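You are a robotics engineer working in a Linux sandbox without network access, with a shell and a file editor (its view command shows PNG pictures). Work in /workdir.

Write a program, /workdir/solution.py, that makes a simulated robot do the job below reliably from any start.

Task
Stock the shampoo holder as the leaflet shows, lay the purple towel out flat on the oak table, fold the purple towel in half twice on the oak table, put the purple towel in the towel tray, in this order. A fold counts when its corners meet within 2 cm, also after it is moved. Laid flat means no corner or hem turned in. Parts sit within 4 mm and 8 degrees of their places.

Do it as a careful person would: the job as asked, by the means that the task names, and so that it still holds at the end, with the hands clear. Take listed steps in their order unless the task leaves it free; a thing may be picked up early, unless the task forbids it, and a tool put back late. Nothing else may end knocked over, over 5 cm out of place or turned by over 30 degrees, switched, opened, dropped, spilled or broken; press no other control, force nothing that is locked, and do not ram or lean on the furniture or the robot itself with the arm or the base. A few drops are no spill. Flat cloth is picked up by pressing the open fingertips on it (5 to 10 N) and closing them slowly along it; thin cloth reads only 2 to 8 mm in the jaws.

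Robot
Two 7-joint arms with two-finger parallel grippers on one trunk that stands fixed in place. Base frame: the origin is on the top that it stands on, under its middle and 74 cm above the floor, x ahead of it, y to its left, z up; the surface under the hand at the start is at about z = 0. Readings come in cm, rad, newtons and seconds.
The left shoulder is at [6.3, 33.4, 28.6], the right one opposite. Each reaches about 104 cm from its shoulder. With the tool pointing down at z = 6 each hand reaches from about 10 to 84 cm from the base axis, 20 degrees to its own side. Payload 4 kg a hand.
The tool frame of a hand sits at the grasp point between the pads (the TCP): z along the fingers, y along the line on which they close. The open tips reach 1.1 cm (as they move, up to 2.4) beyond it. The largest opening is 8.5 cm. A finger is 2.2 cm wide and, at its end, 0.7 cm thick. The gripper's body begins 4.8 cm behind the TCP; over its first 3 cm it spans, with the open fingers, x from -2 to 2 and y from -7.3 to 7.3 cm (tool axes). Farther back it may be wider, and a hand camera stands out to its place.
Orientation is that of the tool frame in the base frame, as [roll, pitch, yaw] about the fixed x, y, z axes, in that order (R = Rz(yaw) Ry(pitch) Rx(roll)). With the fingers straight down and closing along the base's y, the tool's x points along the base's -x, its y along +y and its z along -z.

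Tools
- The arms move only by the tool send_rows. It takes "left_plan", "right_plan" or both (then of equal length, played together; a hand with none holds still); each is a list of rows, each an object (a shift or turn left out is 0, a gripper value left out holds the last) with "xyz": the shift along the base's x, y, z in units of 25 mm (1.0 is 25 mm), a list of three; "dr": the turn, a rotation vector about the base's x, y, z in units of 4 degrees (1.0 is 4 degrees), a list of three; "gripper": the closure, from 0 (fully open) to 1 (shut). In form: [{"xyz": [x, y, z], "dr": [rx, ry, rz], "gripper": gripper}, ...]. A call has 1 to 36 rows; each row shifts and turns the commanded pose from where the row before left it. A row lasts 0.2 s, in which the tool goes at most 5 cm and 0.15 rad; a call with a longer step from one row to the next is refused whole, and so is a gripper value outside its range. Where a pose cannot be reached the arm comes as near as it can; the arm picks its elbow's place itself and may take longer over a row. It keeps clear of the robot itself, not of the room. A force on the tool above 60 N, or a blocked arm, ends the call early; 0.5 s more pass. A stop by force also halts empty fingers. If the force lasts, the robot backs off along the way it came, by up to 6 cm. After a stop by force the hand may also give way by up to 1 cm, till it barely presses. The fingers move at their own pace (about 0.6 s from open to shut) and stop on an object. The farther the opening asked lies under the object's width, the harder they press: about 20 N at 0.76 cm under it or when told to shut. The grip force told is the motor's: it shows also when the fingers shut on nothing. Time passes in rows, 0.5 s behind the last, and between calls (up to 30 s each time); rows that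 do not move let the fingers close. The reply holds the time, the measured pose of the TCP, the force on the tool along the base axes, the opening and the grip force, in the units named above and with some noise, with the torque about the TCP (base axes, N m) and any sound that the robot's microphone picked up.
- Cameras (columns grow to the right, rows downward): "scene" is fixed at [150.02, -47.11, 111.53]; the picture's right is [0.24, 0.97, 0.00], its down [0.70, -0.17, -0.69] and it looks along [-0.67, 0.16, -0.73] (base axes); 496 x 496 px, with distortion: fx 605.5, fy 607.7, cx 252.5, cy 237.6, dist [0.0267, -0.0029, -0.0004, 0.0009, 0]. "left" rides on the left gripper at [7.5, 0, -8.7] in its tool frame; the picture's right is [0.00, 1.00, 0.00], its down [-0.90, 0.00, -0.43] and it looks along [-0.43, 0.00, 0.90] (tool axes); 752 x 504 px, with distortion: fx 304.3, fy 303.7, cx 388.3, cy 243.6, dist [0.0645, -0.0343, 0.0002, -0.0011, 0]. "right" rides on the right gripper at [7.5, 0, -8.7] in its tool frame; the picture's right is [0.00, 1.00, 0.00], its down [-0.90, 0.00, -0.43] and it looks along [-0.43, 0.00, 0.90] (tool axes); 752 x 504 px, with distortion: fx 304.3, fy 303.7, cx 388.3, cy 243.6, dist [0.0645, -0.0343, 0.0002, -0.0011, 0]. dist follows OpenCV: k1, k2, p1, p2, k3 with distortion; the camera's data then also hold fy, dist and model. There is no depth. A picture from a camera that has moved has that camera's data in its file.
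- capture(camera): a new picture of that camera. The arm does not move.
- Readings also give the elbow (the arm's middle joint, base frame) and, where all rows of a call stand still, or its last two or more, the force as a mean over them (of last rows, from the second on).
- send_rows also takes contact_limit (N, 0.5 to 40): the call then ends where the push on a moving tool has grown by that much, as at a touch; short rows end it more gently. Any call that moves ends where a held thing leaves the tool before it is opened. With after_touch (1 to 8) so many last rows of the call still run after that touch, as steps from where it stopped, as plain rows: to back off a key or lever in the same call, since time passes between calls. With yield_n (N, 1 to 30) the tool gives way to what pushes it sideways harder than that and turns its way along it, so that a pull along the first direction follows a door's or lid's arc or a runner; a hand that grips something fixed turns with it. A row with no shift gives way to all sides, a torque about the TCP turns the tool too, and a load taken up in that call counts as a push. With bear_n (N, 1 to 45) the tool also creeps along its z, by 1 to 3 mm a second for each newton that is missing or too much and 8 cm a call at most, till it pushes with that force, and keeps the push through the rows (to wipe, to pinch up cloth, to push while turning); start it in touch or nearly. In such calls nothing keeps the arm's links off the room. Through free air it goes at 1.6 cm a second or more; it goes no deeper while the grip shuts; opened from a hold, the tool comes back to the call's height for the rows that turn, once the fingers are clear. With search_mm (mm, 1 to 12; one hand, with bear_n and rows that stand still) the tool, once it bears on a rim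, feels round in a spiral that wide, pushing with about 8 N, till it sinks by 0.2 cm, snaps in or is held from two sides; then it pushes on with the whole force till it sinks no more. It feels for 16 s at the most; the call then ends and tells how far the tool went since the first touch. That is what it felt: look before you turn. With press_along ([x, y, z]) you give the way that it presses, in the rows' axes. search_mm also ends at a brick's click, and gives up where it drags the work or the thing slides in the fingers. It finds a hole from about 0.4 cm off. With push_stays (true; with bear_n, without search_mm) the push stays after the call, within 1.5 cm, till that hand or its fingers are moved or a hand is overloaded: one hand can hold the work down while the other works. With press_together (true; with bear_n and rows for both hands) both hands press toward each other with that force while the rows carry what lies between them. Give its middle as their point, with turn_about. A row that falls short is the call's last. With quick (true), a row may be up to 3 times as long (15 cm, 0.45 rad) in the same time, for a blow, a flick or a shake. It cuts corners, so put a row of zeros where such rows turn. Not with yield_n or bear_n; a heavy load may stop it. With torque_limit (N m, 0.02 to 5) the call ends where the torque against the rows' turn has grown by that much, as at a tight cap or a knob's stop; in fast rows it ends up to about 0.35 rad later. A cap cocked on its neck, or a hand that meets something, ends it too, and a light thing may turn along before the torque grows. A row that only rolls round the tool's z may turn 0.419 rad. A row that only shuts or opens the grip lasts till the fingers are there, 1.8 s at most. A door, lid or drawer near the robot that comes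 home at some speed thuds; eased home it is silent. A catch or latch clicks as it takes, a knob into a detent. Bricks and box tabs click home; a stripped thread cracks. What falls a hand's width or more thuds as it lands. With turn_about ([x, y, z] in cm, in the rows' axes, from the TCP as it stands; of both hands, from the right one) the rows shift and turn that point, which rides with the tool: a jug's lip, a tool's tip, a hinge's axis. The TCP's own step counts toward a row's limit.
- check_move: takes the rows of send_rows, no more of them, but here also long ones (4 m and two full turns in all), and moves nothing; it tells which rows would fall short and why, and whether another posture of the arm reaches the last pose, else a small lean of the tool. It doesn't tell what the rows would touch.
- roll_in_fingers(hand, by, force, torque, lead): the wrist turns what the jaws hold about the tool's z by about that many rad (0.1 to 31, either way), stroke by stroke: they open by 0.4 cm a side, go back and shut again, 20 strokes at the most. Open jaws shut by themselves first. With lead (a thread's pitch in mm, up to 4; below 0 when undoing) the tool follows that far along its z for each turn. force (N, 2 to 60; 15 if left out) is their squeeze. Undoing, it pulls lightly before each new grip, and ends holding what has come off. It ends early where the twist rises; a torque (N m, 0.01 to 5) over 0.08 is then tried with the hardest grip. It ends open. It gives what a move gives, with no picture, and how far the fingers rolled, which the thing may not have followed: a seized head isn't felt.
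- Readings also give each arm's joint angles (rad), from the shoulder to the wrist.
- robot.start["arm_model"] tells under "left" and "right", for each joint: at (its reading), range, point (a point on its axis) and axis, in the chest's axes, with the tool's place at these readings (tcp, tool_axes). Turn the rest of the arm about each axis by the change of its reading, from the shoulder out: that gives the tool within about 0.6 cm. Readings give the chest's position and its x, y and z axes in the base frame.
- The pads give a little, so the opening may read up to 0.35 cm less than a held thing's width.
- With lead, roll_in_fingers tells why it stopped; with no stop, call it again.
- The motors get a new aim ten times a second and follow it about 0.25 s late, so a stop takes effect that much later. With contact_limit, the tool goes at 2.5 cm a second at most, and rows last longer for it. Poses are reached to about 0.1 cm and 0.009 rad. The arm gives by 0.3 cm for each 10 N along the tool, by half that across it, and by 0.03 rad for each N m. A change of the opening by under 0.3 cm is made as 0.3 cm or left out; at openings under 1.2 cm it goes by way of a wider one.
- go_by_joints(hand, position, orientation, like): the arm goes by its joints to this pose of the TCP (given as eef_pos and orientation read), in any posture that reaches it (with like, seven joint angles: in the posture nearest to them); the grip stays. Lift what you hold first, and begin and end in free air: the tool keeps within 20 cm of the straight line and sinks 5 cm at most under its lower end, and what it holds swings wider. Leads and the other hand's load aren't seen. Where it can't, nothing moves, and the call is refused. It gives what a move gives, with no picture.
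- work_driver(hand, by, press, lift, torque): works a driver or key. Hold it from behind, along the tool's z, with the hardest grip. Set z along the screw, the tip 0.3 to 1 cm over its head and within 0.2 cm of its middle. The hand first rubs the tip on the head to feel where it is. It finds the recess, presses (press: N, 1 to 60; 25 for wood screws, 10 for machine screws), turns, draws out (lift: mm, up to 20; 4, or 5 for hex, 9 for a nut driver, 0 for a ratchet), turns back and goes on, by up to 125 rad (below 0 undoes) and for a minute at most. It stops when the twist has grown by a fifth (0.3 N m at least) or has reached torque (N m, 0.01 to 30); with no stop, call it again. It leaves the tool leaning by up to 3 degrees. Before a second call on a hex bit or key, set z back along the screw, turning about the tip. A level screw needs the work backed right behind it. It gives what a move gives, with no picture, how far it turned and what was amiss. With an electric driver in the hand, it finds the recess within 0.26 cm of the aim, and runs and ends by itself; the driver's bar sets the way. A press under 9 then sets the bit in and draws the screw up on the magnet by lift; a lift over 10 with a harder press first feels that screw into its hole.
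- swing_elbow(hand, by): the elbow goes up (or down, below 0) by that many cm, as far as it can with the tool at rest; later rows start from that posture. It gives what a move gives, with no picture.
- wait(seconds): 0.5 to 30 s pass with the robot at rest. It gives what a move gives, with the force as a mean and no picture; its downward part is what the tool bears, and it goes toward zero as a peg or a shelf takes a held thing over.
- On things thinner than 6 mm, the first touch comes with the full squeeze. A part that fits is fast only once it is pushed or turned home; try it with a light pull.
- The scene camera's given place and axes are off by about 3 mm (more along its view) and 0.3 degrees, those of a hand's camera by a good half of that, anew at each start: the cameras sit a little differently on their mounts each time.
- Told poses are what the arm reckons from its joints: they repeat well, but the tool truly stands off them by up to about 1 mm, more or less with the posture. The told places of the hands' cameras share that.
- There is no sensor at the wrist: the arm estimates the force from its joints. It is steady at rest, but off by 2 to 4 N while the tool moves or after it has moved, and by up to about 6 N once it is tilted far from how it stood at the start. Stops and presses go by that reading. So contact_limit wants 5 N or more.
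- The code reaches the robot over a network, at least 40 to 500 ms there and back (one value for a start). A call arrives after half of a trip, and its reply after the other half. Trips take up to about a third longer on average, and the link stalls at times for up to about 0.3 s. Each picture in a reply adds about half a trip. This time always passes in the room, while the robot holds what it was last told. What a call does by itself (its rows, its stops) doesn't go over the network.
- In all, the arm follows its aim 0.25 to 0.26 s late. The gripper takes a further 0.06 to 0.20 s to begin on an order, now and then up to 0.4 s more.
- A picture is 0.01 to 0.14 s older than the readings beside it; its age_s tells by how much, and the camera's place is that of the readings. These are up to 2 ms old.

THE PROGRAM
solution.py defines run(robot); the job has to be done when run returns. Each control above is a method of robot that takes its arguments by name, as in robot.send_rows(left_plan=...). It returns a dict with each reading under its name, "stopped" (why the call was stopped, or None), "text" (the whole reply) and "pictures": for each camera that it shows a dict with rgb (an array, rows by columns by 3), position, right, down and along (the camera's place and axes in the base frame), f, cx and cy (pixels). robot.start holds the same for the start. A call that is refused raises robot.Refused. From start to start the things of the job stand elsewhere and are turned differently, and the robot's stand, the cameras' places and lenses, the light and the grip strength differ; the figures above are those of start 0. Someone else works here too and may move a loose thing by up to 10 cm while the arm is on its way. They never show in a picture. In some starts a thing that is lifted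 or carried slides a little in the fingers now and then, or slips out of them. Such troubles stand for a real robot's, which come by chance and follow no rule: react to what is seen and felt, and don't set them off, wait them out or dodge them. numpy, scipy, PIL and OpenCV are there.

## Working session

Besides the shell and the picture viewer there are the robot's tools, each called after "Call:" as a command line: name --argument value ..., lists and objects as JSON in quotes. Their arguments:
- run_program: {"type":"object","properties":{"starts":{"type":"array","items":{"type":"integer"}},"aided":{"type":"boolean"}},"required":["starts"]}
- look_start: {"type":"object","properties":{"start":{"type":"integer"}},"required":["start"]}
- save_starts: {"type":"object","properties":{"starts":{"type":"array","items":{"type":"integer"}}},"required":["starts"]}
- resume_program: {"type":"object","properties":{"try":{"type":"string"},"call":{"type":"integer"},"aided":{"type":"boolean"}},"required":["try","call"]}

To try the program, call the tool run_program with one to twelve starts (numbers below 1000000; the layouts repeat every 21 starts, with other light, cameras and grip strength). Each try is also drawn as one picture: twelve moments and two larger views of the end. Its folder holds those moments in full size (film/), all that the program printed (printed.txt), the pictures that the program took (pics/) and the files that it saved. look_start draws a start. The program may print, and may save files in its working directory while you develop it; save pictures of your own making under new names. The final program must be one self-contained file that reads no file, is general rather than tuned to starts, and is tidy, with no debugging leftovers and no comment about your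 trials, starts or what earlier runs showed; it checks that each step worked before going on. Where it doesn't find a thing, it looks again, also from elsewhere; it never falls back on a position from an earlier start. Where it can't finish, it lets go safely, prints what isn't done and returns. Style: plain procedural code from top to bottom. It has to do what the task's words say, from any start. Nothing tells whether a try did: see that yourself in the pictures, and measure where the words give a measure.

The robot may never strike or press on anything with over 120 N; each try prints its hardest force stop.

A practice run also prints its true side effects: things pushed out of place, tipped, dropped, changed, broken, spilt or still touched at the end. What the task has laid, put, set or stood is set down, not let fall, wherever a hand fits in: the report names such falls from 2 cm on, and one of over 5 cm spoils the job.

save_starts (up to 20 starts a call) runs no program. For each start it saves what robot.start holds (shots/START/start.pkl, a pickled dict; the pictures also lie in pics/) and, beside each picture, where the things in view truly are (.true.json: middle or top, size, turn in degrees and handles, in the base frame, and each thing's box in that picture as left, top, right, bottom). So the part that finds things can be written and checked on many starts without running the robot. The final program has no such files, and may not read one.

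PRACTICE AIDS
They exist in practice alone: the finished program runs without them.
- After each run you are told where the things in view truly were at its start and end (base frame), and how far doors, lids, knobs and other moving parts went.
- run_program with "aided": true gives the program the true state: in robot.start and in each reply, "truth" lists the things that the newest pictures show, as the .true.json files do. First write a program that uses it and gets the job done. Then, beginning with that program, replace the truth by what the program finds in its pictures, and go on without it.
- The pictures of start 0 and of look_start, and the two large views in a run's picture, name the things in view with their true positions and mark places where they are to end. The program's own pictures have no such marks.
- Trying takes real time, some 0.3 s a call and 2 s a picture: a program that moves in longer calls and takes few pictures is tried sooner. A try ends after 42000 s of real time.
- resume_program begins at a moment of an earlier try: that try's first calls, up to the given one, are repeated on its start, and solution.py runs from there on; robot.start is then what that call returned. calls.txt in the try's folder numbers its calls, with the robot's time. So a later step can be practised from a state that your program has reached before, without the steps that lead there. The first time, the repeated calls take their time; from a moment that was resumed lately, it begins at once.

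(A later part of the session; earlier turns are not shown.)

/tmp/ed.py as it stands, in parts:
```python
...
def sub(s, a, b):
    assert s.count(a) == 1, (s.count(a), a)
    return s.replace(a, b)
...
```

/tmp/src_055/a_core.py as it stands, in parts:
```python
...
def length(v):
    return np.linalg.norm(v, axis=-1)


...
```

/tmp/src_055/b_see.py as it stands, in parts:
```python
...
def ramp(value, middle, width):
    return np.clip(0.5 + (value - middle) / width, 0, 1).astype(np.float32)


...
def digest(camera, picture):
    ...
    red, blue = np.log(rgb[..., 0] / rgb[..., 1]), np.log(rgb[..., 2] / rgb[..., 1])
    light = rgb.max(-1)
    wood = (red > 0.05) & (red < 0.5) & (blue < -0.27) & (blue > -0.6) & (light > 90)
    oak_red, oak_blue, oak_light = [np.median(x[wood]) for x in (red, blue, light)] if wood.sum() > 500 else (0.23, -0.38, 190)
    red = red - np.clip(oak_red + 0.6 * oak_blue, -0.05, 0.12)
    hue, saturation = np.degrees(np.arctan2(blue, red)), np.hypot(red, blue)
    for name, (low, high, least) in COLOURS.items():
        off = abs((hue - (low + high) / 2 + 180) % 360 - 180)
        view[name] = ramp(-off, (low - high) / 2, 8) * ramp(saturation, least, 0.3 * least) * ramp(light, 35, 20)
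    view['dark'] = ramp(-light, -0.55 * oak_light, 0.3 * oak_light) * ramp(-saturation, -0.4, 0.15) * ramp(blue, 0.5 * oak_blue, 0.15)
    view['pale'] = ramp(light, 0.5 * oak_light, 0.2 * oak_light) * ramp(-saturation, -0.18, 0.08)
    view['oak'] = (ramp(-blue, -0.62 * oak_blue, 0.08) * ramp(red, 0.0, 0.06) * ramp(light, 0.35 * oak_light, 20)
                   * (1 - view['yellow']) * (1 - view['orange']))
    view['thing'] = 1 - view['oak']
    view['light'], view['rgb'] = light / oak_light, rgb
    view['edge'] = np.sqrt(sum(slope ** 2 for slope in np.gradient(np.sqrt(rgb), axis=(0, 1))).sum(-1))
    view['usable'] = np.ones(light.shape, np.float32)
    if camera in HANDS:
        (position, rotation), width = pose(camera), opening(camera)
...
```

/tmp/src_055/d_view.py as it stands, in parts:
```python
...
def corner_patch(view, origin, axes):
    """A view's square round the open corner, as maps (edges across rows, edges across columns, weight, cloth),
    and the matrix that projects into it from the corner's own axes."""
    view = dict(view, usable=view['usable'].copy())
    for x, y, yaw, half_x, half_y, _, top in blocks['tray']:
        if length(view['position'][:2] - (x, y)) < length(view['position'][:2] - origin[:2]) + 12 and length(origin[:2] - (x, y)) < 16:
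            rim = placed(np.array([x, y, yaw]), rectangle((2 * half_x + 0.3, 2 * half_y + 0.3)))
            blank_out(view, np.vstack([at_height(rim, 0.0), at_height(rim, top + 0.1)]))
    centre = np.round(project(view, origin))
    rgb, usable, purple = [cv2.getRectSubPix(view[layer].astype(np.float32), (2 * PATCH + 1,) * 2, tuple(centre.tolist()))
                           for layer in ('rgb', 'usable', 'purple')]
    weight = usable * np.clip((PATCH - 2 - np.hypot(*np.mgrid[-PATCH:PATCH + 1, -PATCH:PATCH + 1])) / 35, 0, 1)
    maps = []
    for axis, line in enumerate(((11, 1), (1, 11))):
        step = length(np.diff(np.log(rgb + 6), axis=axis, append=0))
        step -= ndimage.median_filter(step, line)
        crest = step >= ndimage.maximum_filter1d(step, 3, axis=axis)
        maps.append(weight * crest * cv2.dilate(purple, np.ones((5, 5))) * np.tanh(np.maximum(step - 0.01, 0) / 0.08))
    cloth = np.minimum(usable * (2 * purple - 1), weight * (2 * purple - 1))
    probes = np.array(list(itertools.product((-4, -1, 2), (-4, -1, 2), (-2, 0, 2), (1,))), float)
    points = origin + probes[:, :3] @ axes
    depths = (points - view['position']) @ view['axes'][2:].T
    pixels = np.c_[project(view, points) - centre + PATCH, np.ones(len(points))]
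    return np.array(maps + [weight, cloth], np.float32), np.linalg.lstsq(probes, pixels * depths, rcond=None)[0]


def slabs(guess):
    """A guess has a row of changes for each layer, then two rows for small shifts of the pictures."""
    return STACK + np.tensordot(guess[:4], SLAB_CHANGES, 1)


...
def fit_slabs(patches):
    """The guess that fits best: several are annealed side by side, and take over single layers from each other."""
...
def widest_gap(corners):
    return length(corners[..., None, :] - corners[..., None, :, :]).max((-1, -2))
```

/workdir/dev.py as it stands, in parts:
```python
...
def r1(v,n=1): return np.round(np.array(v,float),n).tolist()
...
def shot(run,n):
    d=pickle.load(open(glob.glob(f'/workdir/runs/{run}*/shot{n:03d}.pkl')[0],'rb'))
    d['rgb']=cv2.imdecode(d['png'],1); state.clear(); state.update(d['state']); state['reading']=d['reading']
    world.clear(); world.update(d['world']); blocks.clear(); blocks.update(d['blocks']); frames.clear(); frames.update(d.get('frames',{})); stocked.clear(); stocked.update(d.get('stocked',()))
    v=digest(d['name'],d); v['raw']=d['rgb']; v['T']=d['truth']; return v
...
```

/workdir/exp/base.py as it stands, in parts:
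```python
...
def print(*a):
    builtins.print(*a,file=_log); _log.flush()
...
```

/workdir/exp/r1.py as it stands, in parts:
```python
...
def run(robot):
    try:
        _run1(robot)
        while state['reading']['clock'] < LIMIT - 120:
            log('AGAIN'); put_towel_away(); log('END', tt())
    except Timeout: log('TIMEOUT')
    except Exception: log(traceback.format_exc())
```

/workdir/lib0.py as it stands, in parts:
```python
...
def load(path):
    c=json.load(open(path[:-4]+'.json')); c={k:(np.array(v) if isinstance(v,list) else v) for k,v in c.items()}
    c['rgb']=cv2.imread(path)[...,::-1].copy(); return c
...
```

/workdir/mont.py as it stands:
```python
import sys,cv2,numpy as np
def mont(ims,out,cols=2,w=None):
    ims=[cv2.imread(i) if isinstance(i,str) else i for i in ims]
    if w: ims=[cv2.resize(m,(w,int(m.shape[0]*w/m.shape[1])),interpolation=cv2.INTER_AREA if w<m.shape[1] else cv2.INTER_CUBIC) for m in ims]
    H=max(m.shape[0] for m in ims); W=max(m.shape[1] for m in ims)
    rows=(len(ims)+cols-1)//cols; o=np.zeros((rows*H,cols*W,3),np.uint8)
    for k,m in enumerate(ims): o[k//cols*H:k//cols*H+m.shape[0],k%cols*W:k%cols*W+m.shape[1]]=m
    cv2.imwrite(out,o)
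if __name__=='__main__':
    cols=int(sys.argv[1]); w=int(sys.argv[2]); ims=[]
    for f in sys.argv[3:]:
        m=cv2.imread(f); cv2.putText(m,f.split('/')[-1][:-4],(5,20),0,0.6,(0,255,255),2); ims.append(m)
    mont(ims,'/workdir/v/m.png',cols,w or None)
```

```bash
cd /workdir && cat dev.py cshow.py /tmp/ed.py; ls; ls runs/055_*/corners*.pkl | wc -l; cat mock.py | head -80
```

```text
import pickle,glob,sys,time
import os
_src=''.join(open('/workdir/src/'+f).read() for f in sorted(os.listdir('/workdir/src')) if f[0] in 'abcde' and f.endswith('.py'))
exec(_src)
from mont import mont
def log(*a): print(*a)
def r1(v,n=1): return np.round(np.array(v,float),n).tolist()
TN={'shampoo bottle':'small shampoo bottle','rinse bottle':'small rinse bottle','tonic bottle':'scalp tonic bottle','mask tub':'small mask tub','scalp brush':'scalp brush'}
def shot(run,n):
    d=pickle.load(open(glob.glob(f'/workdir/runs/{run}*/shot{n:03d}.pkl')[0],'rb'))
    d['rgb']=cv2.imdecode(d['png'],1); state.clear(); state.update(d['state']); state['reading']=d['reading']
    world.clear(); world.update(d['world']); blocks.clear(); blocks.update(d['blocks']); frames.clear(); frames.update(d.get('frames',{})); stocked.clear(); stocked.update(d.get('stocked',()))
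    v=digest(d['name'],d); v['raw']=d['rgb']; v['T']=d['truth']; return v
def show(v,pts=(),crop=None,scale=1,col=(0,0,255)):
    im=cv2.resize(v['raw'][...,::-1],None,fx=scale,fy=scale,interpolation=cv2.INTER_CUBIC)
    for p in project(v,np.array(pts)) if len(pts) else []: cv2.circle(im,tuple(np.round((p+0.5)*scale-0.5).astype(int).tolist()),1,col,-1)
    if crop is not None:
        c=project(v,np.array(crop[0],float))*scale; h=crop[1]*scale
        im=cv2.getRectSubPix(im,(2*h,2*h),(float(c[0]),float(c[1])))
    return im
exec('V = '+open('/workdir/src/z_dev.py').read().split('\nV = ')[1])
def tt(): return None
exec(open('dev.py').read())
ims=[]
for a in sys.argv[1:]:
    run,n=a.split(':'); f=sorted(glob.glob(f'runs/{run}/corners*.pkl'))[int(n)]; c=pickle.load(open(f,'rb'))
    for k in range(5):
        if k>=len(c['shots']): ims.append(np.zeros((380,380,3),np.uint8)); continue
        v=shot(run,c['shots'][k]); ce=project(v,c['origin']); S=3.8; h=50
        im=cv2.resize(cv2.getRectSubPix(v['raw'][...,::-1].copy(),(2*h,2*h),tuple(ce.tolist())),None,fx=S,fy=S,interpolation=cv2.INTER_CUBIC)
        im=np.clip(255*(im/255.)**0.7,0,255).astype(np.uint8)
        for P,col in ((c['true'],(0,255,0)),(np.c_[c['est'],c['true'][:,2]],(0,0,255))):
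            for j,p in enumerate(project(v,c['origin']+P@c['axes'])):
                q=tuple(np.round((p-ce+h)*S).astype(int).tolist()); cv2.circle(im,q,2,col,-1)
                if j==0: cv2.circle(im,q,6,col,1)
        if k==0: cv2.putText(im,a,(3,16),0,0.5,(0,0,0),2)
        ims.append(im)
mont(ims,'v/m.png',5)
import re
def sub(s, a, b):
    assert s.count(a) == 1, (s.count(a), a)
    return s.replace(a, b)
def swap(s, name, new):
    i = s.index('def %s(' % name); j = re.compile(r'\n\n\n(?=\S)|\Z').search(s, i).start()
    return s[:i] + new.strip('\n') + s[j:]
def cut(s, name):
    i = s.index('def %s(' % name); m = re.compile(r'\n\n\n(?=\S)|\Z').search(s, i)
    return s[:i] + s[m.end():], s[i:m.start()]
__pycache__
build.sh
ca.py
carry.py
cb.py
cc.py
colstat.py
crop.py
cshow.py
cv.py
dev.py
exp
fa.py
fb.py
fit4.py
fit5.py
fit6.py
fit7.py
flat.py
fm.py
fold.py
fold1.py
la.py
lg.sh
lib0.py
maps.py
mock.py
mont.py
pa.py
pics
queue.json
ra.py
res.py
runs
scan.sh
scan.txt
sh.py
shots
solution.py
src
start0
sv.py
t_col.py
t_core.py
t_dim.py
t_dim2.py
t_dim3.py
t_elb.py
t_f.py
t_f2.py
t_h.py
t_hand.py
t_hold.py
t_hold2.py
t_hold3.py
t_k4.py
t_k9.py
t_leaf.py
t_ly.py
t_nad.py
t_or.py
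t_pl.py
t_pl2.py
t_see.py
t_see2.py
t_slide.py
t_sp.py
t_sv.py
t_sv2.py
t_tr.py
t_tw.py
t_tw2.py
t_tw3.py
t_v.py
tab.py
tw.py
v
worlds.pkl
worlds.py
31
# offline smoke test of the towel pipeline with a kinematic mock robot
import sys,glob,pickle,os,time,traceback
os.makedirs('/tmp/mock',exist_ok=True)
src=''.join(open('/workdir/src/'+f).read() for f in sorted(os.listdir('/workdir/src')) if f.endswith('.py'))
W=pickle.load(open('/workdir/worlds.pkl','rb'))
S=pickle.load(open(sorted(glob.glob('/workdir/runs/054_start13/shot*.pkl'))[0],'rb'))
os.chdir('/tmp/mock'); os.system('rm -f *'); exec(src)
def log(*a): builtins.print(f"[{R.r['clock']:.0f}]",*a)
class Mock:
    class Refused(Exception): pass
    def __init__(s,reading): s.r={k:v for k,v in reading.items() if k not in('pictures','truth')}; s.r['stopped']=None; s.r['text']=''; s.towel=None; s.thick=0.5
    def reply(s):
        for h in HANDS:
            P=np.array(s.r[h+'_eef_pos']); Rm=Rotation.from_euler('xyz',s.r[h+'_orientation']).as_matrix(); s.r[h+'_elbow']=posture(h,P,Rm)[0].tolist(); s.r[h+'_joint angles']=[0]*7
        return dict(s.r)
    def send_rows(s,**k):
        for h in HANDS:
            for row in k.get(h+'_plan',[]):
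                assert length(np.array(row.get('xyz',[0,0,0])))<=2.0001 and length(np.array(row.get('dr',[0,0,0])))*np.radians(4)<=0.1501,row
                s.r[h+'_eef_pos']=(np.array(s.r[h+'_eef_pos'])+2.5*np.array(row.get('xyz',[0,0,0]))).tolist()
                s.r[h+'_orientation']=(Rotation.from_rotvec(np.array(row.get('dr',[0,0,0]))*4,degrees=True)*Rotation.from_euler('xyz',s.r[h+'_orientation'])).as_euler('xyz').tolist()
                if 'gripper' in row: s.r[h+'_width']=max(8.5*(1-row['gripper']),1.8)
        s.r['clock']+=0.7+0.2*max(len(k.get(h+'_plan',[])) for h in HANDS)
        return s.reply()
    def check_move(s,**k): return {}
    def swing_elbow(s,**k): return s.reply()
    def go_by_joints(s,hand,position,orientation,like): s.r[hand+'_eef_pos']=position; s.r[hand+'_orientation']=orientation; return s.reply()
    def capture(s,camera):
        pic={k:S[k] for k in ('f','fy','cx','cy','dist')}
        P,Rm=pose(camera if camera in HANDS else 'left'); A=LENS@Rm.T; A=unit(A)
        pic.update(position=P+Rm@CAMERA,right=A[0],down=A[1],along=A[2]); v=dict(pic,axes=A)
        u,w=np.meshgrid(np.arange(752),np.arange(504)); xy=cv2.undistortPoints(np.stack([u,w],-1).reshape(-1,1,2).astype(float),np.array([[pic['f'],0,pic['cx']],[0,pic['fy'],pic['cy']],[0,0,1]]),np.array(pic['dist'],float)).reshape(504,752,2)
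        rays=np.concatenate([xy,np.ones((504,752,1))],-1)@A; hit=lambda z: pic['position']+rays*((z-pic['position'][2])/np.minimum(rays[...,2:],-1e-3))
        im=np.zeros((504,752,3),np.uint8); im[:]=(190,150,100)
        im[within(world['tray'],TRAY,hit(2.2))>0]=(200,200,200)
        if not any(opening(h)<2 and pose(h)[0][2]>4 for h in HANDS): im[within(s.towel[0],s.towel[1],hit(s.thick))>0]=(110,70,150)
        pic['rgb']=im; s.r['clock']+=0.3
        return {'pictures':{camera:pic},'text':''}
V['rounds']=12
for k in map(int,sys.argv[1:]):
    state.clear(); world.clear(); world.update(W[k]['world']); blocks.clear(); blocks.update(W[k]['blocks']); R=Mock(W[k]['reading']); state.update(robot=R,reading=R.reply(),setbacks=0)
    stocked.update(PARTS); note('holder',world['holder']); R.towel=(world['towel'].copy(),(20,15))
    def wrapf(name,after):
        f=globals().setdefault('_o'+name,globals()[name])
        def g(*a): r=f(*a); after(); return r
        globals()[name]=g
    def st(place,size,t): R.towel=(np.array(place),size); R.thick=t
    wrapf('lay_by_one',lambda: st(world['spread'],(40,17),0.4)); wrapf('lay_by_two',lambda: st(world['spread'],TOWEL,0.4))
    wrapf('fold_once',lambda: st(world['spread']+np.r_[6.5*state['ways'][1],0],(43.5,13),0.9))
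    wrapf('fold_again',lambda: st(world['towel'],FOLDED,1.4)); wrapf('carry_to_tray',lambda: st(world['towel'],FOLDED,1.9)); wrapf('tug_into_tray',lambda: st(world['towel'],FOLDED,1.9))
    gaps=[1.0,1.9,1.2]; _f=globals().setdefault('_ofit',fit_slabs)
    def fit_slabs(p):
        g=np.zeros((6,9)); 
        if len(gaps)==3 and os.environ.get('FIT'): _f(p)
        g[3,0]=gaps.pop(0)/1.2; return 0,g
    t0=time.time()
    try: put_towel_away(); draw_back(); log('OK',k,time.time()-t0)
    except Exception: log(traceback.format_exc())
```

```bash
cd /workdir && for d in runs/055_*; do echo "== $d"; grep -A2 -E "CORNERS|STROKE|plan tug" $d/log.txt | grep -E "CORNERS|EST|TRU|STROKE|plan tug" | cut -c1-150; done | head -150
```

```text
== runs/055_start147
[633] CORNERS table 
      EST 2.18 u  -0.2   1.4   0.7   0.0 v  -1.5  -0.1   0.5  -0.9 score 2406 shots [80, 81, 82, 83, 84]
      TRU 1.58 u   0.5   1.5   0.8   0.1 v  -0.2  -0.2   0.5  -0.9 z   0.5   1.3   1.8   2.3
[891] CORNERS table 
      EST 2.23 u   0.1   1.4   1.2   0.2 v  -1.2   0.3   0.8   0.2 score 2497 shots [103, 104, 105, 106, 107]
      TRU 1.27 u   0.7   1.4   1.2   0.1 v  -0.2   0.2   0.7   0.2 z   0.3   1.0   1.5   2.1
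[1227] CORNERS table 
      EST 1.67 u   0.7   1.4   1.4   0.3 v   0.4   0.1   0.5  -0.7 score 2526 shots [129, 130, 131, 132, 133]
      TRU 1.51 u   0.7   1.5   1.3   0.3 v   0.3   0.1   0.4  -0.7 z   0.3   1.1   1.6   2.2
[1292] plan tug 4.4
[1346] CORNERS tray 
      EST 1.65 u   0.4   1.5   1.1   0.3 v   1.0   0.1   0.3  -0.7 score 2859 shots [139, 140, 141, 142, 143]
      TRU 2.02 u   0.2   1.4   1.0   0.2 v   1.2   0.1   0.2  -0.8 z   0.7   1.4   2.0   2.5
[1346] STROKE [0.0, 0.8] [1.65, 1.28]
[1408] CORNERS tray 
      EST 1.30 u   0.3   1.5   1.0   0.2 v   0.7   0.0   0.2  -0.3 score 2694 shots [145, 146, 147, 148, 149]
      TRU 1.50 u   0.3   1.5   0.9   0.2 v   1.1   0.1   0.4  -0.3 z   0.7   1.5   1.9   2.5
== runs/055_start148
[613] CORNERS table 
      EST 2.40 u   0.2   1.2   0.8  -0.2 v  -1.5   0.2   0.9   0.0 score 2356 shots [68, 69, 70, 71, 72]
      TRU 1.51 u   0.8   1.4   0.9  -0.1 v   0.0   0.3   0.7   0.1 z   0.3   0.8   1.1   2.9
[996] CORNERS table 
      EST 1.49 u  -0.2   0.9   1.0  -0.3 v   0.6  -0.3   0.6   0.1 score 2198 shots [99, 100, 101, 102, 103]
      TRU 1.35 u   0.1   1.1   0.9  -0.1 v   0.7  -0.2   0.6   0.3 z   0.3   0.7   1.2   2.3
[1061] plan tug 5.7
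[1103] CORNERS tray 
      EST 1.66 u   0.1   1.2   1.0   0.4 v   0.8  -0.4   0.1  -0.0 score 2870 shots [109, 110, 111, 112, 113]
      TRU 1.80 u   0.2   1.4   1.1   0.6 v   1.0  -0.3   0.1   0.1 z   0.7   1.3   1.8   2.7
[1103] STROKE [-0.5, 0.8] [1.66, 1.43]
[1150] CORNERS tray 
      EST 1.66 u   0.1   1.2   0.8   0.0 v   0.4  -0.8   0.3   0.2 score 2586 shots [115, 116, 117, 118, 119]
      TRU 1.72 u   0.3   1.4   0.9   0.3 v   0.6  -0.7   0.3   0.2 z   0.7   1.3   1.9   2.6
[1150] STROKE [-0.1, 0.1] [1.66, 1.62]
== runs/055_start149
[669] CORNERS table 
      EST 2.39 u   1.0   1.1   0.9  -0.8 v  -0.5   0.3   0.6  -1.1 score 2214 shots [70, 71, 72, 73, 74]
      TRU 2.20 u   0.1   1.2   0.9  -0.7 v   0.3   0.2   0.5  -1.0 z   0.3   1.2   2.0   3.0
[1282] CORNERS table 
      EST 1.51 u   0.5   1.3   1.3  -0.1 v   0.4   0.1  -0.1   0.5 score 1964 shots [112, 113, 114, 115, 116]
      TRU 1.46 u   1.1   1.4   1.3   0.0 v   0.3  -0.0  -0.2   0.5 z   0.3   1.0   1.5   2.5
[1337] plan tug 7.3
[1358] plan tug inf
[1364] plan tug inf
[1388] CORNERS tray 
      EST 1.16 u   0.8   0.8   1.0  -0.1 v   0.9   0.2   0.1   0.4 score 3300 shots [124, 125, 126, 127, 128]
      TRU 1.14 u   0.7   1.1   1.1   0.0 v   1.0   0.1  -0.0   0.3 z   0.8   1.4   1.9   2.6
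== runs/055_start150
[561] CORNERS table 
      EST 1.62 u  -0.1   0.4   1.3   0.0 v   0.3  -0.3   0.6  -0.4 score 2350 shots [65, 66, 67, 68, 69]
      TRU 1.60 u   0.2   0.9   1.2  -0.0 v   0.5   0.2   0.6  -0.4 z   0.3   0.8   1.3   2.2
[623] plan tug 4.6
[662] CORNERS tray 
      EST 2.24 u   1.1   0.9  -1.0  -0.9 v   0.1   0.4  -0.6   0.4 score 2508 shots [75, 76, 77, 78, 79]
      TRU 2.13 u  -0.0   1.2   1.0  -0.9 v   0.3   0.2   0.6   0.4 z   0.7   1.3   1.8   2.5
[662] STROKE [2.0, 0.7] [2.24, 1.19]
[707] CORNERS tray 
      EST 2.05 u   0.4   1.2  -0.9  -0.6 v  -0.3   0.3   0.3   0.4 score 2014 shots [81, 82, 83, 84, 85]
      TRU 2.28 u  -1.1   0.7   1.1  -0.7 v  -0.2  -0.2   0.3   0.4 z   0.7   1.0   1.4   2.4
[707] STROKE [1.4, -0.3] [2.05, 1.35]
[750] CORNERS tray 
      EST 1.80 u  -0.0   1.4  -0.4   0.0 v   0.0   0.4   0.4   0.4 score 2111 shots [87, 88, 89, 90, 91]
      TRU 2.55 u  -1.3   0.6   1.2  -0.1 v  -0.1  -0.1   0.3   0.5 z   0.7   0.9   1.2   2.2
[750] STROKE [0.5, -0.1] [1.8, 1.57]
[794] CORNERS tray 
      EST 2.39 u   0.1   1.3  -1.1   0.2 v  -0.4  -0.0   0.0   0.2 score 1903 shots [93, 94, 95, 96, 97]
      TRU 2.51 u  -1.3   0.6   1.2   0.1 v  -0.5  -0.5   0.0   0.4 z   0.7   0.8   1.2   2.1
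[794] STROKE [1.5, -0.3] [2.39, 1.67]
[825] plan tug 5.9
[876] CORNERS tray 
      EST 2.01 u  -0.4   0.2   1.1  -0.8 v  -0.6  -0.4  -0.2   0.3 score 1612 shots [101, 102, 103, 104, 105]
      TRU 2.05 u  -0.4   0.3   1.0  -1.0 v  -0.7  -0.8  -0.1   0.3 z   0.7   1.3   1.7   2.2
== runs/055_start151
[550] CORNERS table 
      EST 1.39 u   1.2   0.9   1.4   0.1 v   0.3   0.2   0.3   0.6 score 2395 shots [60, 61, 62, 63, 64]
      TRU 1.42 u   0.8   1.4   1.5   0.1 v   0.1   0.1   0.4   0.7 z   0.3   0.9   1.4   2.0
[614] plan tug 4.8
[668] CORNERS tray 
      EST 1.40 u   1.2   1.3   0.4  -0.1 v   0.7   0.2  -0.2   0.4 score 2715 shots [70, 71, 72, 73, 74]
      TRU 1.61 u   0.8   1.5   1.4  -0.1 v   0.6   0.1   0.2   0.3 z   0.7   1.2   1.8   2.5
== runs/055_start152
[507] CORNERS table 
      EST 2.70 u  -0.3   1.3   1.2  -0.2 v  -1.7  -0.2   0.5   0.2 score 2325 shots [61, 62, 63, 64, 65]
      TRU 1.58 u   0.8   1.4   1.3  -0.1 v  -0.9  -0.4   0.4   0.2 z   0.3   0.9   1.4   2.1
[808] CORNERS table 
      EST 2.08 u   0.3   1.3   1.1  -0.2 v  -1.5  -0.4   0.4   0.2 score 2085 shots [87, 88, 89, 90, 91]
      TRU 1.66 u   0.7   1.4   1.2  -0.1 v  -0.8  -0.5   0.1   0.1 z   0.3   0.9   1.3   2.0
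[1198] CORNERS table 
      EST 1.88 u   0.1   1.2   1.4   0.1 v  -1.0  -0.1   0.3  -0.8 score 2454 shots [120, 121, 122, 123, 124]
      TRU 1.61 u   0.3   1.1   1.3   0.2 v  -0.4  -0.2   0.2  -0.9 z   0.3   0.8   1.4   2.2
== runs/055_start153
[508] CORNERS table 
      EST 2.63 u  -1.3   1.0  -0.3   0.3 v   0.0  -1.4   0.8   0.4 score 1623 shots [64, 65, 66, 67, 68]
      TRU 2.61 u  -0.0   1.0  -0.3   0.2 v   0.5  -1.2   1.0   0.4 z   1.2   1.3   1.8   2.2
[1063] CORNERS table 
      EST 2.06 u  -0.7   0.6   1.2   0.0 v   0.2  -0.0   0.5  -1.1 score 1923 shots [110, 111, 112, 113, 114]
      TRU 1.94 u  -0.6   0.6   1.1   0.1 v   0.3   0.1   0.6  -1.1 z   0.3   0.8   1.3   2.5
== runs/055_start154
== runs/055_start155
[917] CORNERS table 
      EST 2.13 u  -0.2   1.0   1.2   0.0 v   0.3   0.3   0.6  -1.2 score 2338 shots [97, 98, 99, 100, 101]
      TRU 2.00 u   0.0   0.9   1.3   0.2 v   0.3   0.0   0.4  -1.3 z   0.3   0.8   1.3   2.6
== runs/055_start156
[563] CORNERS table 
      EST 3.77 u   1.3   0.1   0.5  -2.1 v   0.2  -0.6   0.4  -1.4 score 2158 shots [66, 67, 68, 69, 70]
      TRU 4.25 u   1.3   0.1   0.5  -0.7 v   0.1  -2.2   0.3  -3.7 z   0.3   0.3   1.6   2.5
[1396] CORNERS table 
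      EST 1.35 u  -0.0   0.9   1.2   0.6 v   0.4   0.0   0.8   0.1 score 2260 shots [122, 123, 124, 125, 126]
      TRU 1.32 u  -0.0   1.0   1.2   0.8 v   0.2  -0.6   0.7   0.1 z   0.3   0.6   0.8   1.9
== runs/055_start161
== runs/055_start163
[625] CORNERS table 
      EST 1.83 u  -0.2   1.0   1.1   0.2 v  -0.6   0.2   0.7   0.3 score 2429 shots [62, 63, 64, 65, 66]
      TRU 0.98 u   0.4   0.9   0.9  -0.1 v   0.1   0.2   0.6   0.4 z   0.3   0.9   1.5   2.3
[694] plan tug 4.6
[728] plan tug 9.8
[774] plan tug 14.2
[846] CORNERS tray 
      EST 1.97 u   1.1   1.1   1.1  -0.8 v   0.7   0.3   0.5   0.1 score 3229 shots [76, 77, 78, 79, 80]
      TRU 2.20 u   1.1   1.2   0.9  -1.0 v   0.8   0.3   0.6   0.0 z   0.7   1.5   2.0   2.6
[846] STROKE [0.2, 0.0] [1.97, 1.86]
[1270] CORNERS table 
      EST 1.06 u   0.3   1.2   1.2   0.3 v   0.6   0.5   0.0   0.3 score 2809 shots [103, 104, 105, 106, 107]
      TRU 0.98 u   0.2   1.0   1.0   0.1 v   0.6   0.4   0.5   0.3 z   0.3   0.9   1.4   2.2
[1339] plan tug 4.6
[1372] plan tug 17.9
[1414] plan tug 16.0
```

```bash
cd /workdir && python3 cshow.py 055_start147:0 055_start148:0 055_start152:0 055_start163:0 && echo ok
```

```text
ok
```

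View /workdir/v/m.png

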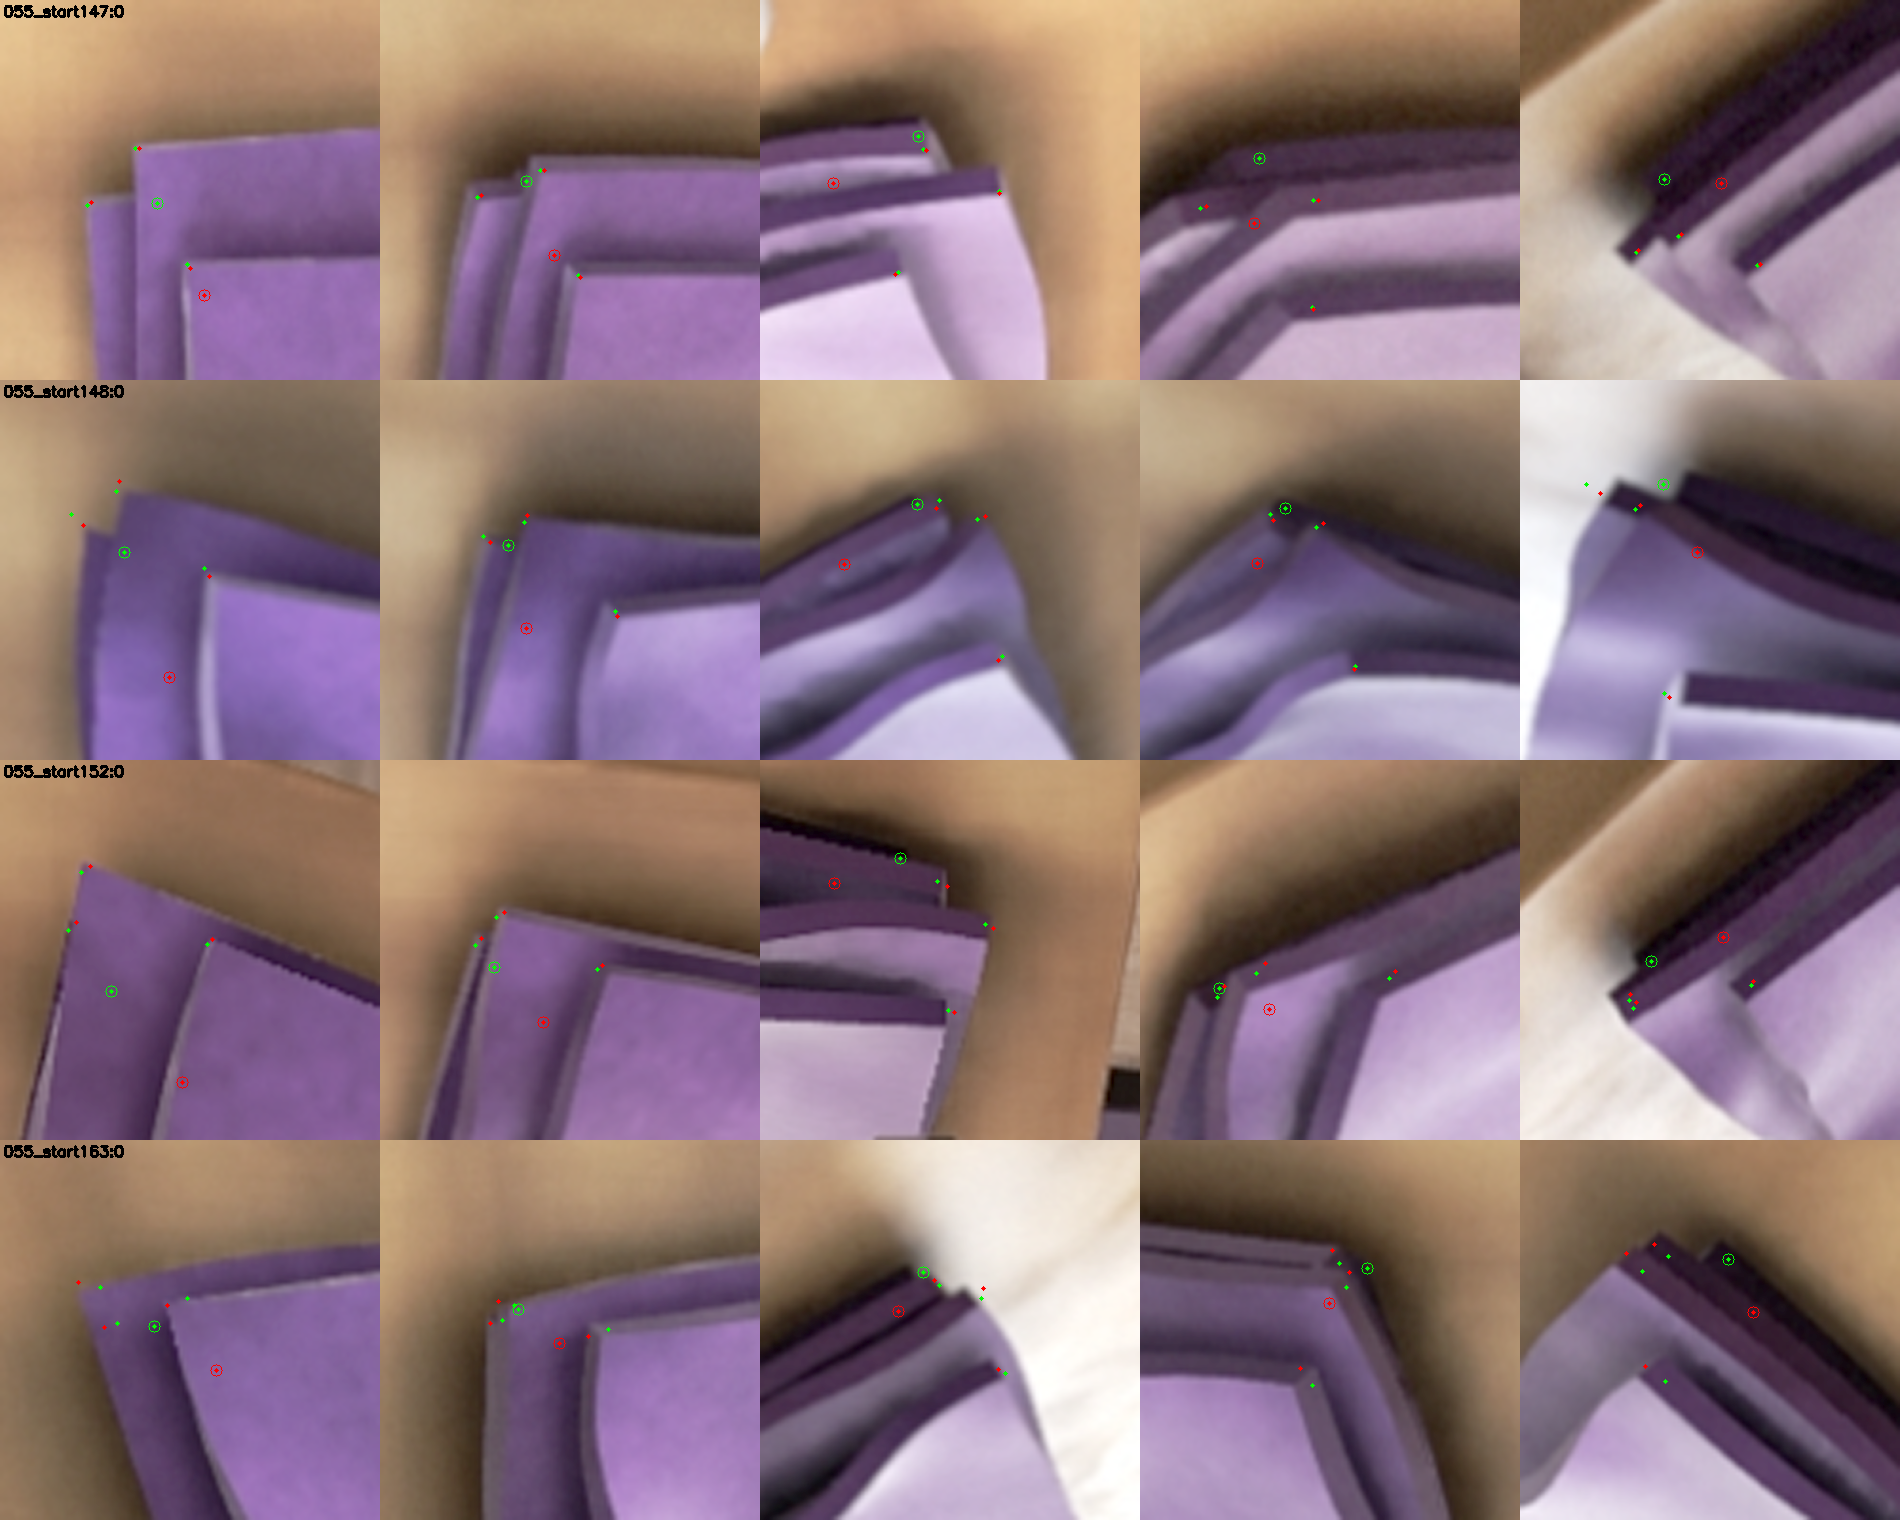

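```bash
cd /workdir && cat > cfit.py <<'EOF'
# offline evaluation of the corner fit: python3 cfit.py 'runs glob' [patch file]
import os; os.environ['OMP_NUM_THREADS']='1'; os.environ['OPENBLAS_NUM_THREADS']='1'
exec(open('dev.py').read())
cv2.setNumThreads(1)
from multiprocessing import Pool
pats=sys.argv[1].split(',')
for p in sys.argv[2:]: exec(open(p).read())
files=[f for p in pats for f in sorted(glob.glob(f'runs/{p}*/corners*.pkl'))]
def one(f):
    global random
    random=np.random.default_rng(int(os.environ.get('SEED',0)))
    c=pickle.load(open(f,'rb')); run=f.split('/')[1]
    if c['true'] is None: return None
    patches=[corner_patch(shot(run,n),c['origin'],c['axes']) for n in c['shots']]
    t=time.time(); score,g=fit_slabs(patches); return run[4:]+':'+str(c['shots'][0]),c['origin'][2]>1.4,slabs(g)[:,0],c['true'],score,time.time()-t
with Pool(2) as P: R=[r for r in P.map(one,files,1) if r]
f=lambda x:' '.join(f'{a:5.1f}' for a in x); E=[]
for name,tray,e,t,s,dt in R:
    d=e[:,:2]-t[:,:2]; d=d-np.median(d,0); ge,gt=widest_gap(e[:,:2]),widest_gap(t[:,:2]); E.append((ge-gt,*length(d)))
    if os.environ.get('ALL') or abs(ge-gt)>0.25 or length(d).max()>0.45: print(f"{name:14s} {'tray ' if tray else 'table'} est {ge:.2f} tru {gt:.2f} du {f(d[:,0])} dv {f(d[:,1])} score {s:.0f}")
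E=np.array(E); print(len(E),'gap err mean %.2f median|.| %.2f  >0.25: %d  >0.5: %d'%(E[:,0].mean(),np.median(abs(E[:,0])),(abs(E[:,0])>0.25).sum(),(abs(E[:,0])>0.5).sum()),'layer err median',r1(np.median(E[:,1:],0),2),'>0.5',(E[:,1:]>0.5).sum(0),'time %.1f'%np.mean([r[-1] for r in R]))
EOF
python3 - <<'EOF'
exec(open('/tmp/ed.py').read())
s=open('/workdir/src/b_see.py').read()
s=sub(s,"""        view[name] = ramp(-off, (low - high) / 2, 8) * ramp(saturation, least, 0.3 * least) * ramp(light, 35, 20)
""","""        view[name] = ramp(-off, (low - high) / 2, 8) * ramp(saturation, least, 0.3 * least) * ramp(light, 35, 20)
    view['cloth'] = np.maximum(view['purple'], ramp(-light, -45, 10) * ramp(blue + 0.4 * red, 0.1, 0.2))
""")
open('/workdir/src/b_see.py','w').write(s)
s=open('/workdir/src/d_view.py').read()
s=sub(s,"for layer in ('rgb', 'usable', 'purple')]","for layer in ('rgb', 'usable', 'cloth')]")
open('/workdir/src/d_view.py','w').write(s)
EOF
time python3 cfit.py 055
```

```text
start147:139   tray  est 1.74 tru 2.02 du   0.1  -0.1   0.1  -0.1 dv  -0.3   0.0  -0.0   0.0 score 2845
start149:70    table est 2.51 tru 2.20 du  -0.0   0.0   0.2  -0.1 dv   0.1  -0.1   0.1  -0.2 score 2653
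start150:75    tray  est 2.09 tru 2.13 du  -0.4  -0.0   0.0   0.0 dv  -0.2   0.0  -0.0   0.0 score 2627
start150:81    tray  est 2.00 tru 2.28 du   1.6   0.2  -2.2  -0.2 dv  -0.0   0.5   0.0  -0.1 score 2016
start150:87    tray  est 1.14 tru 2.55 du   1.1   0.2  -1.6  -0.2 dv  -0.1   0.4   0.1  -0.1 score 2092
start150:93    tray  est 1.70 tru 2.51 du   1.4   0.3  -2.0  -0.3 dv   0.1   0.4  -0.4  -0.1 score 1889
start151:60    table est 1.44 tru 1.42 du   0.4  -0.7   0.0  -0.0 dv  -0.0  -0.1   0.1   0.0 score 2561
start151:70    tray  est 1.65 tru 1.61 du   0.5  -0.1  -1.7   0.1 dv  -0.1   0.1   0.1  -0.2 score 2758
start156:66    table est 3.93 tru 4.25 du   0.1  -0.1   0.1  -0.6 dv  -0.5   1.7  -0.4   0.4 score 2259
start156:122   table est 1.38 tru 1.32 du   0.1   0.3  -0.8  -0.1 dv   0.0   1.4  -0.7  -0.0 score 2484
31 gap err mean -0.09 median|.| 0.07  >0.25: 6  >0.5: 2 layer err median [0.19, 0.09, 0.1, 0.08] >0.5 [5 5 5 1] time 13.1
real	3m35.195s
user	6m53.210s
sys	0m2.018s
```

```bash
cd /workdir && python3 cshow.py 055_start150:2 055_start150:3 055_start151:1 055_start151:0 && echo ok
```

```text
ok
```

View /workdir/v/m.png

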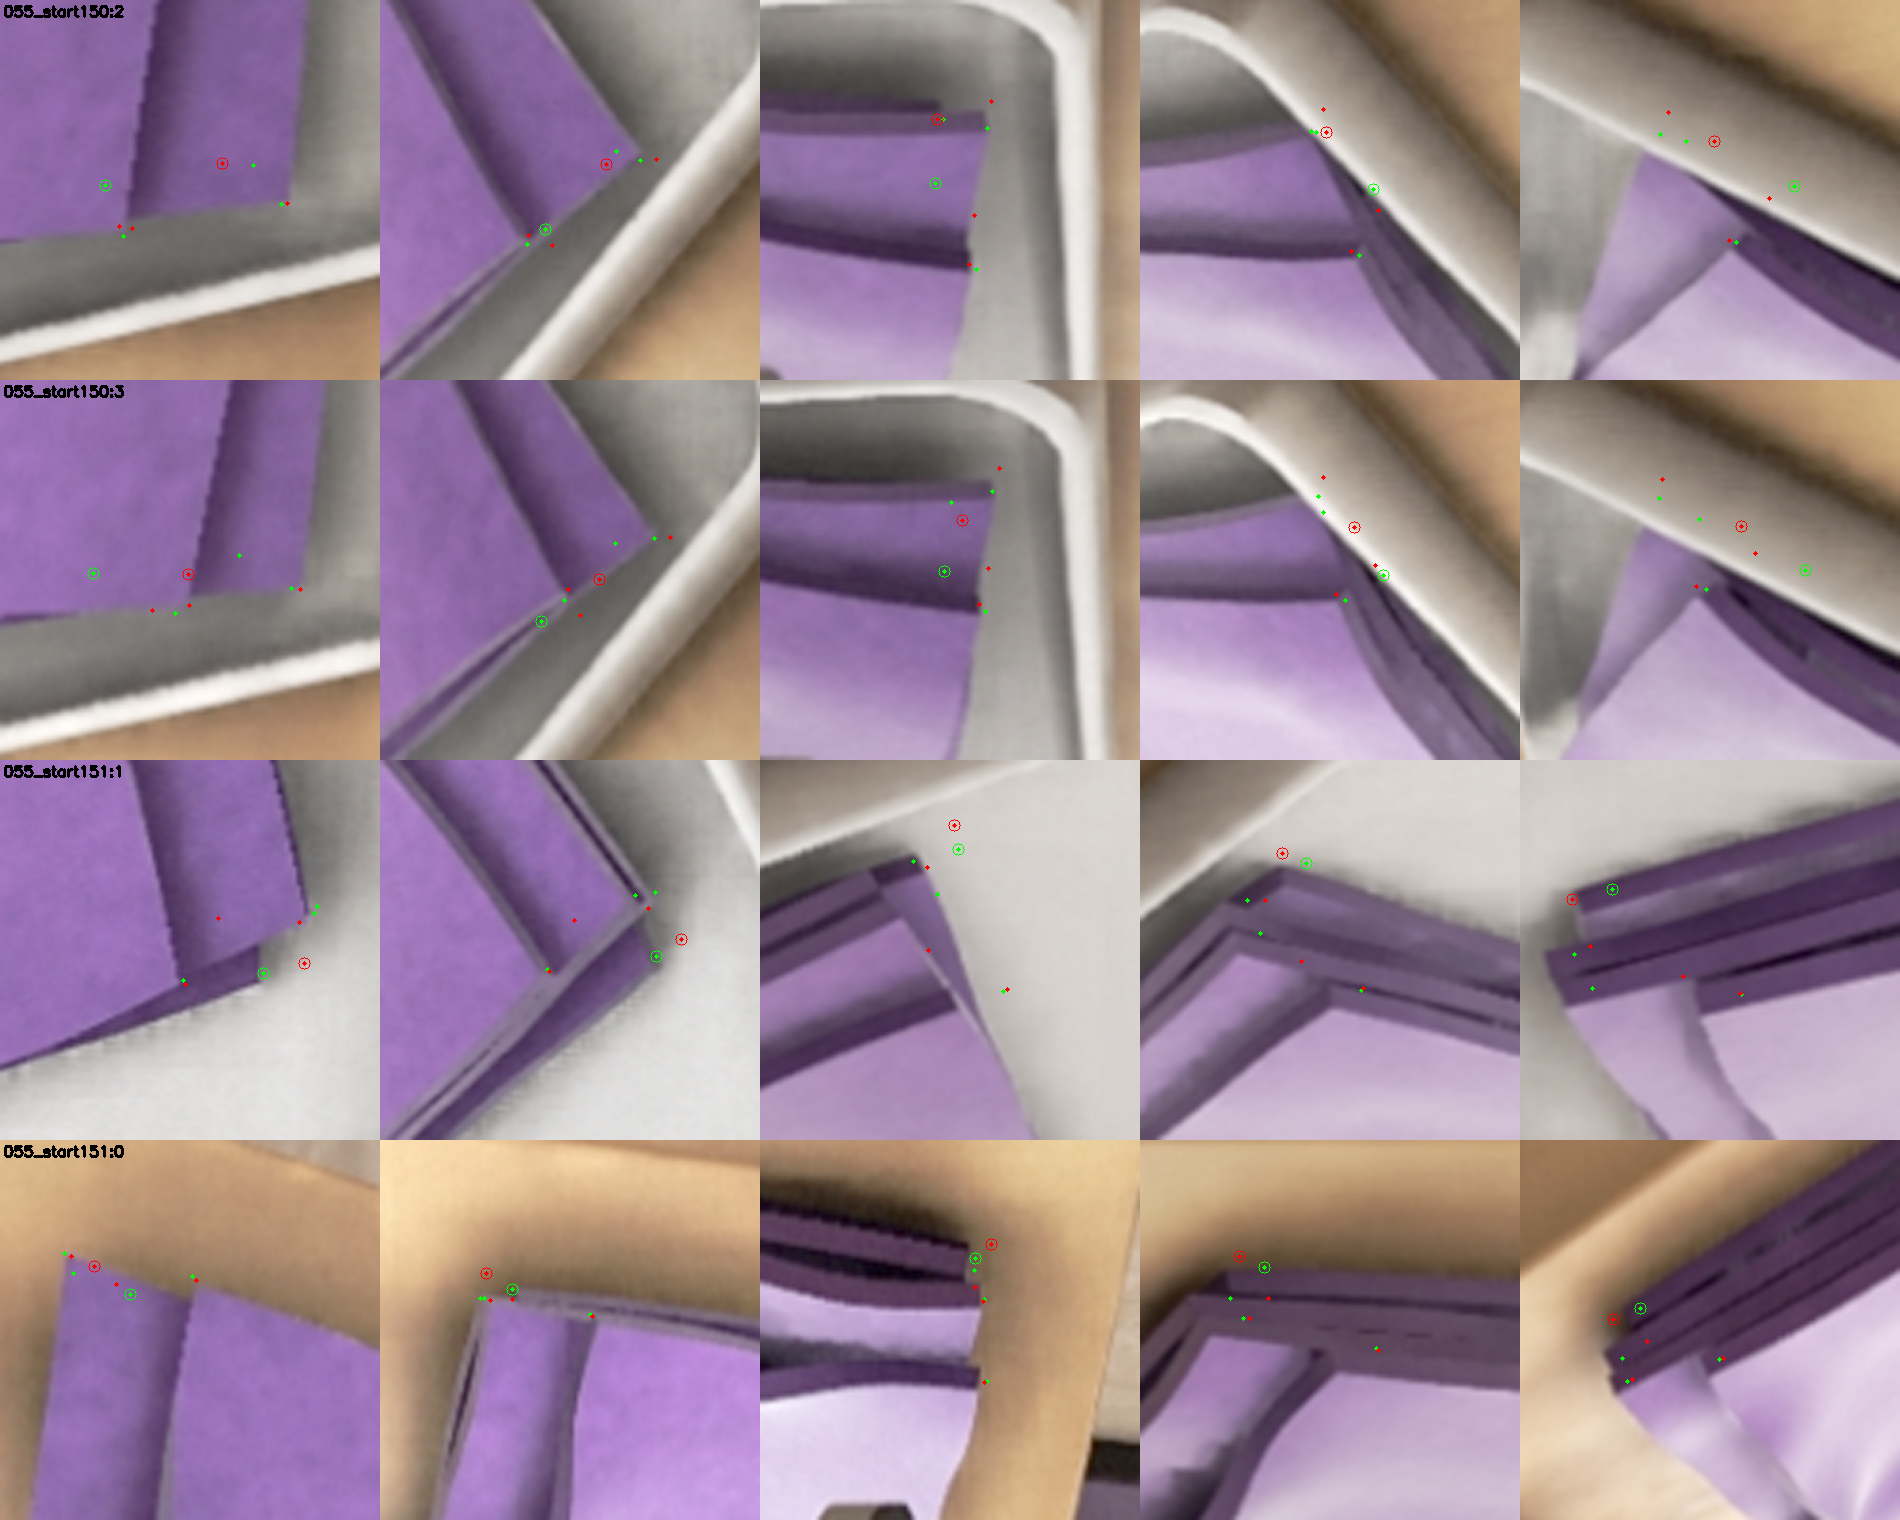

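```bash
cd /workdir && python3 - <<'EOF'
import pickle,glob,numpy as np
np.set_printoptions(precision=2,suppress=True)
C=[pickle.load(open(f,'rb')) for f in sorted(glob.glob('runs/055_*/corners*.pkl'))]
for tray in (0,1):
    T=np.array([c['true'] for c in C if (c['origin'][2]>1.4)==tray]); print(len(T)); print('median\n',np.median(T,0)); print('mad sd\n',1.48*np.median(abs(T-np.median(T,0)),0)); print('sd\n',T.std(0))
EOF
```

```text
19
median
 [[ 0.42  0.16 -0.9 ]
 [ 1.14  0.04 -0.3 ]
 [ 1.15  0.53  0.2 ]
 [ 0.07  0.09  1.  ]]
mad sd
 [[0.5  0.28 0.  ]
 [0.34 0.31 0.15]
 [0.24 0.24 0.15]
 [0.17 0.62 0.15]]
sd
 [[0.45 0.43 0.2 ]
 [0.33 0.61 0.23]
 [0.39 0.25 0.26]
 [0.31 0.98 0.28]]
12
median
 [[ 0.21  0.64 -0.95]
 [ 1.19 -0.02 -0.35]
 [ 1.04  0.26  0.15]
 [-0.05  0.28  0.85]]
mad sd
 [[0.79 0.63 0.  ]
 [0.39 0.31 0.15]
 [0.14 0.19 0.15]
 [0.41 0.19 0.15]]
sd
 [[0.78 0.63 0.03]
 [0.4  0.35 0.22]
 [0.14 0.21 0.28]
 [0.53 0.35 0.18]]
```

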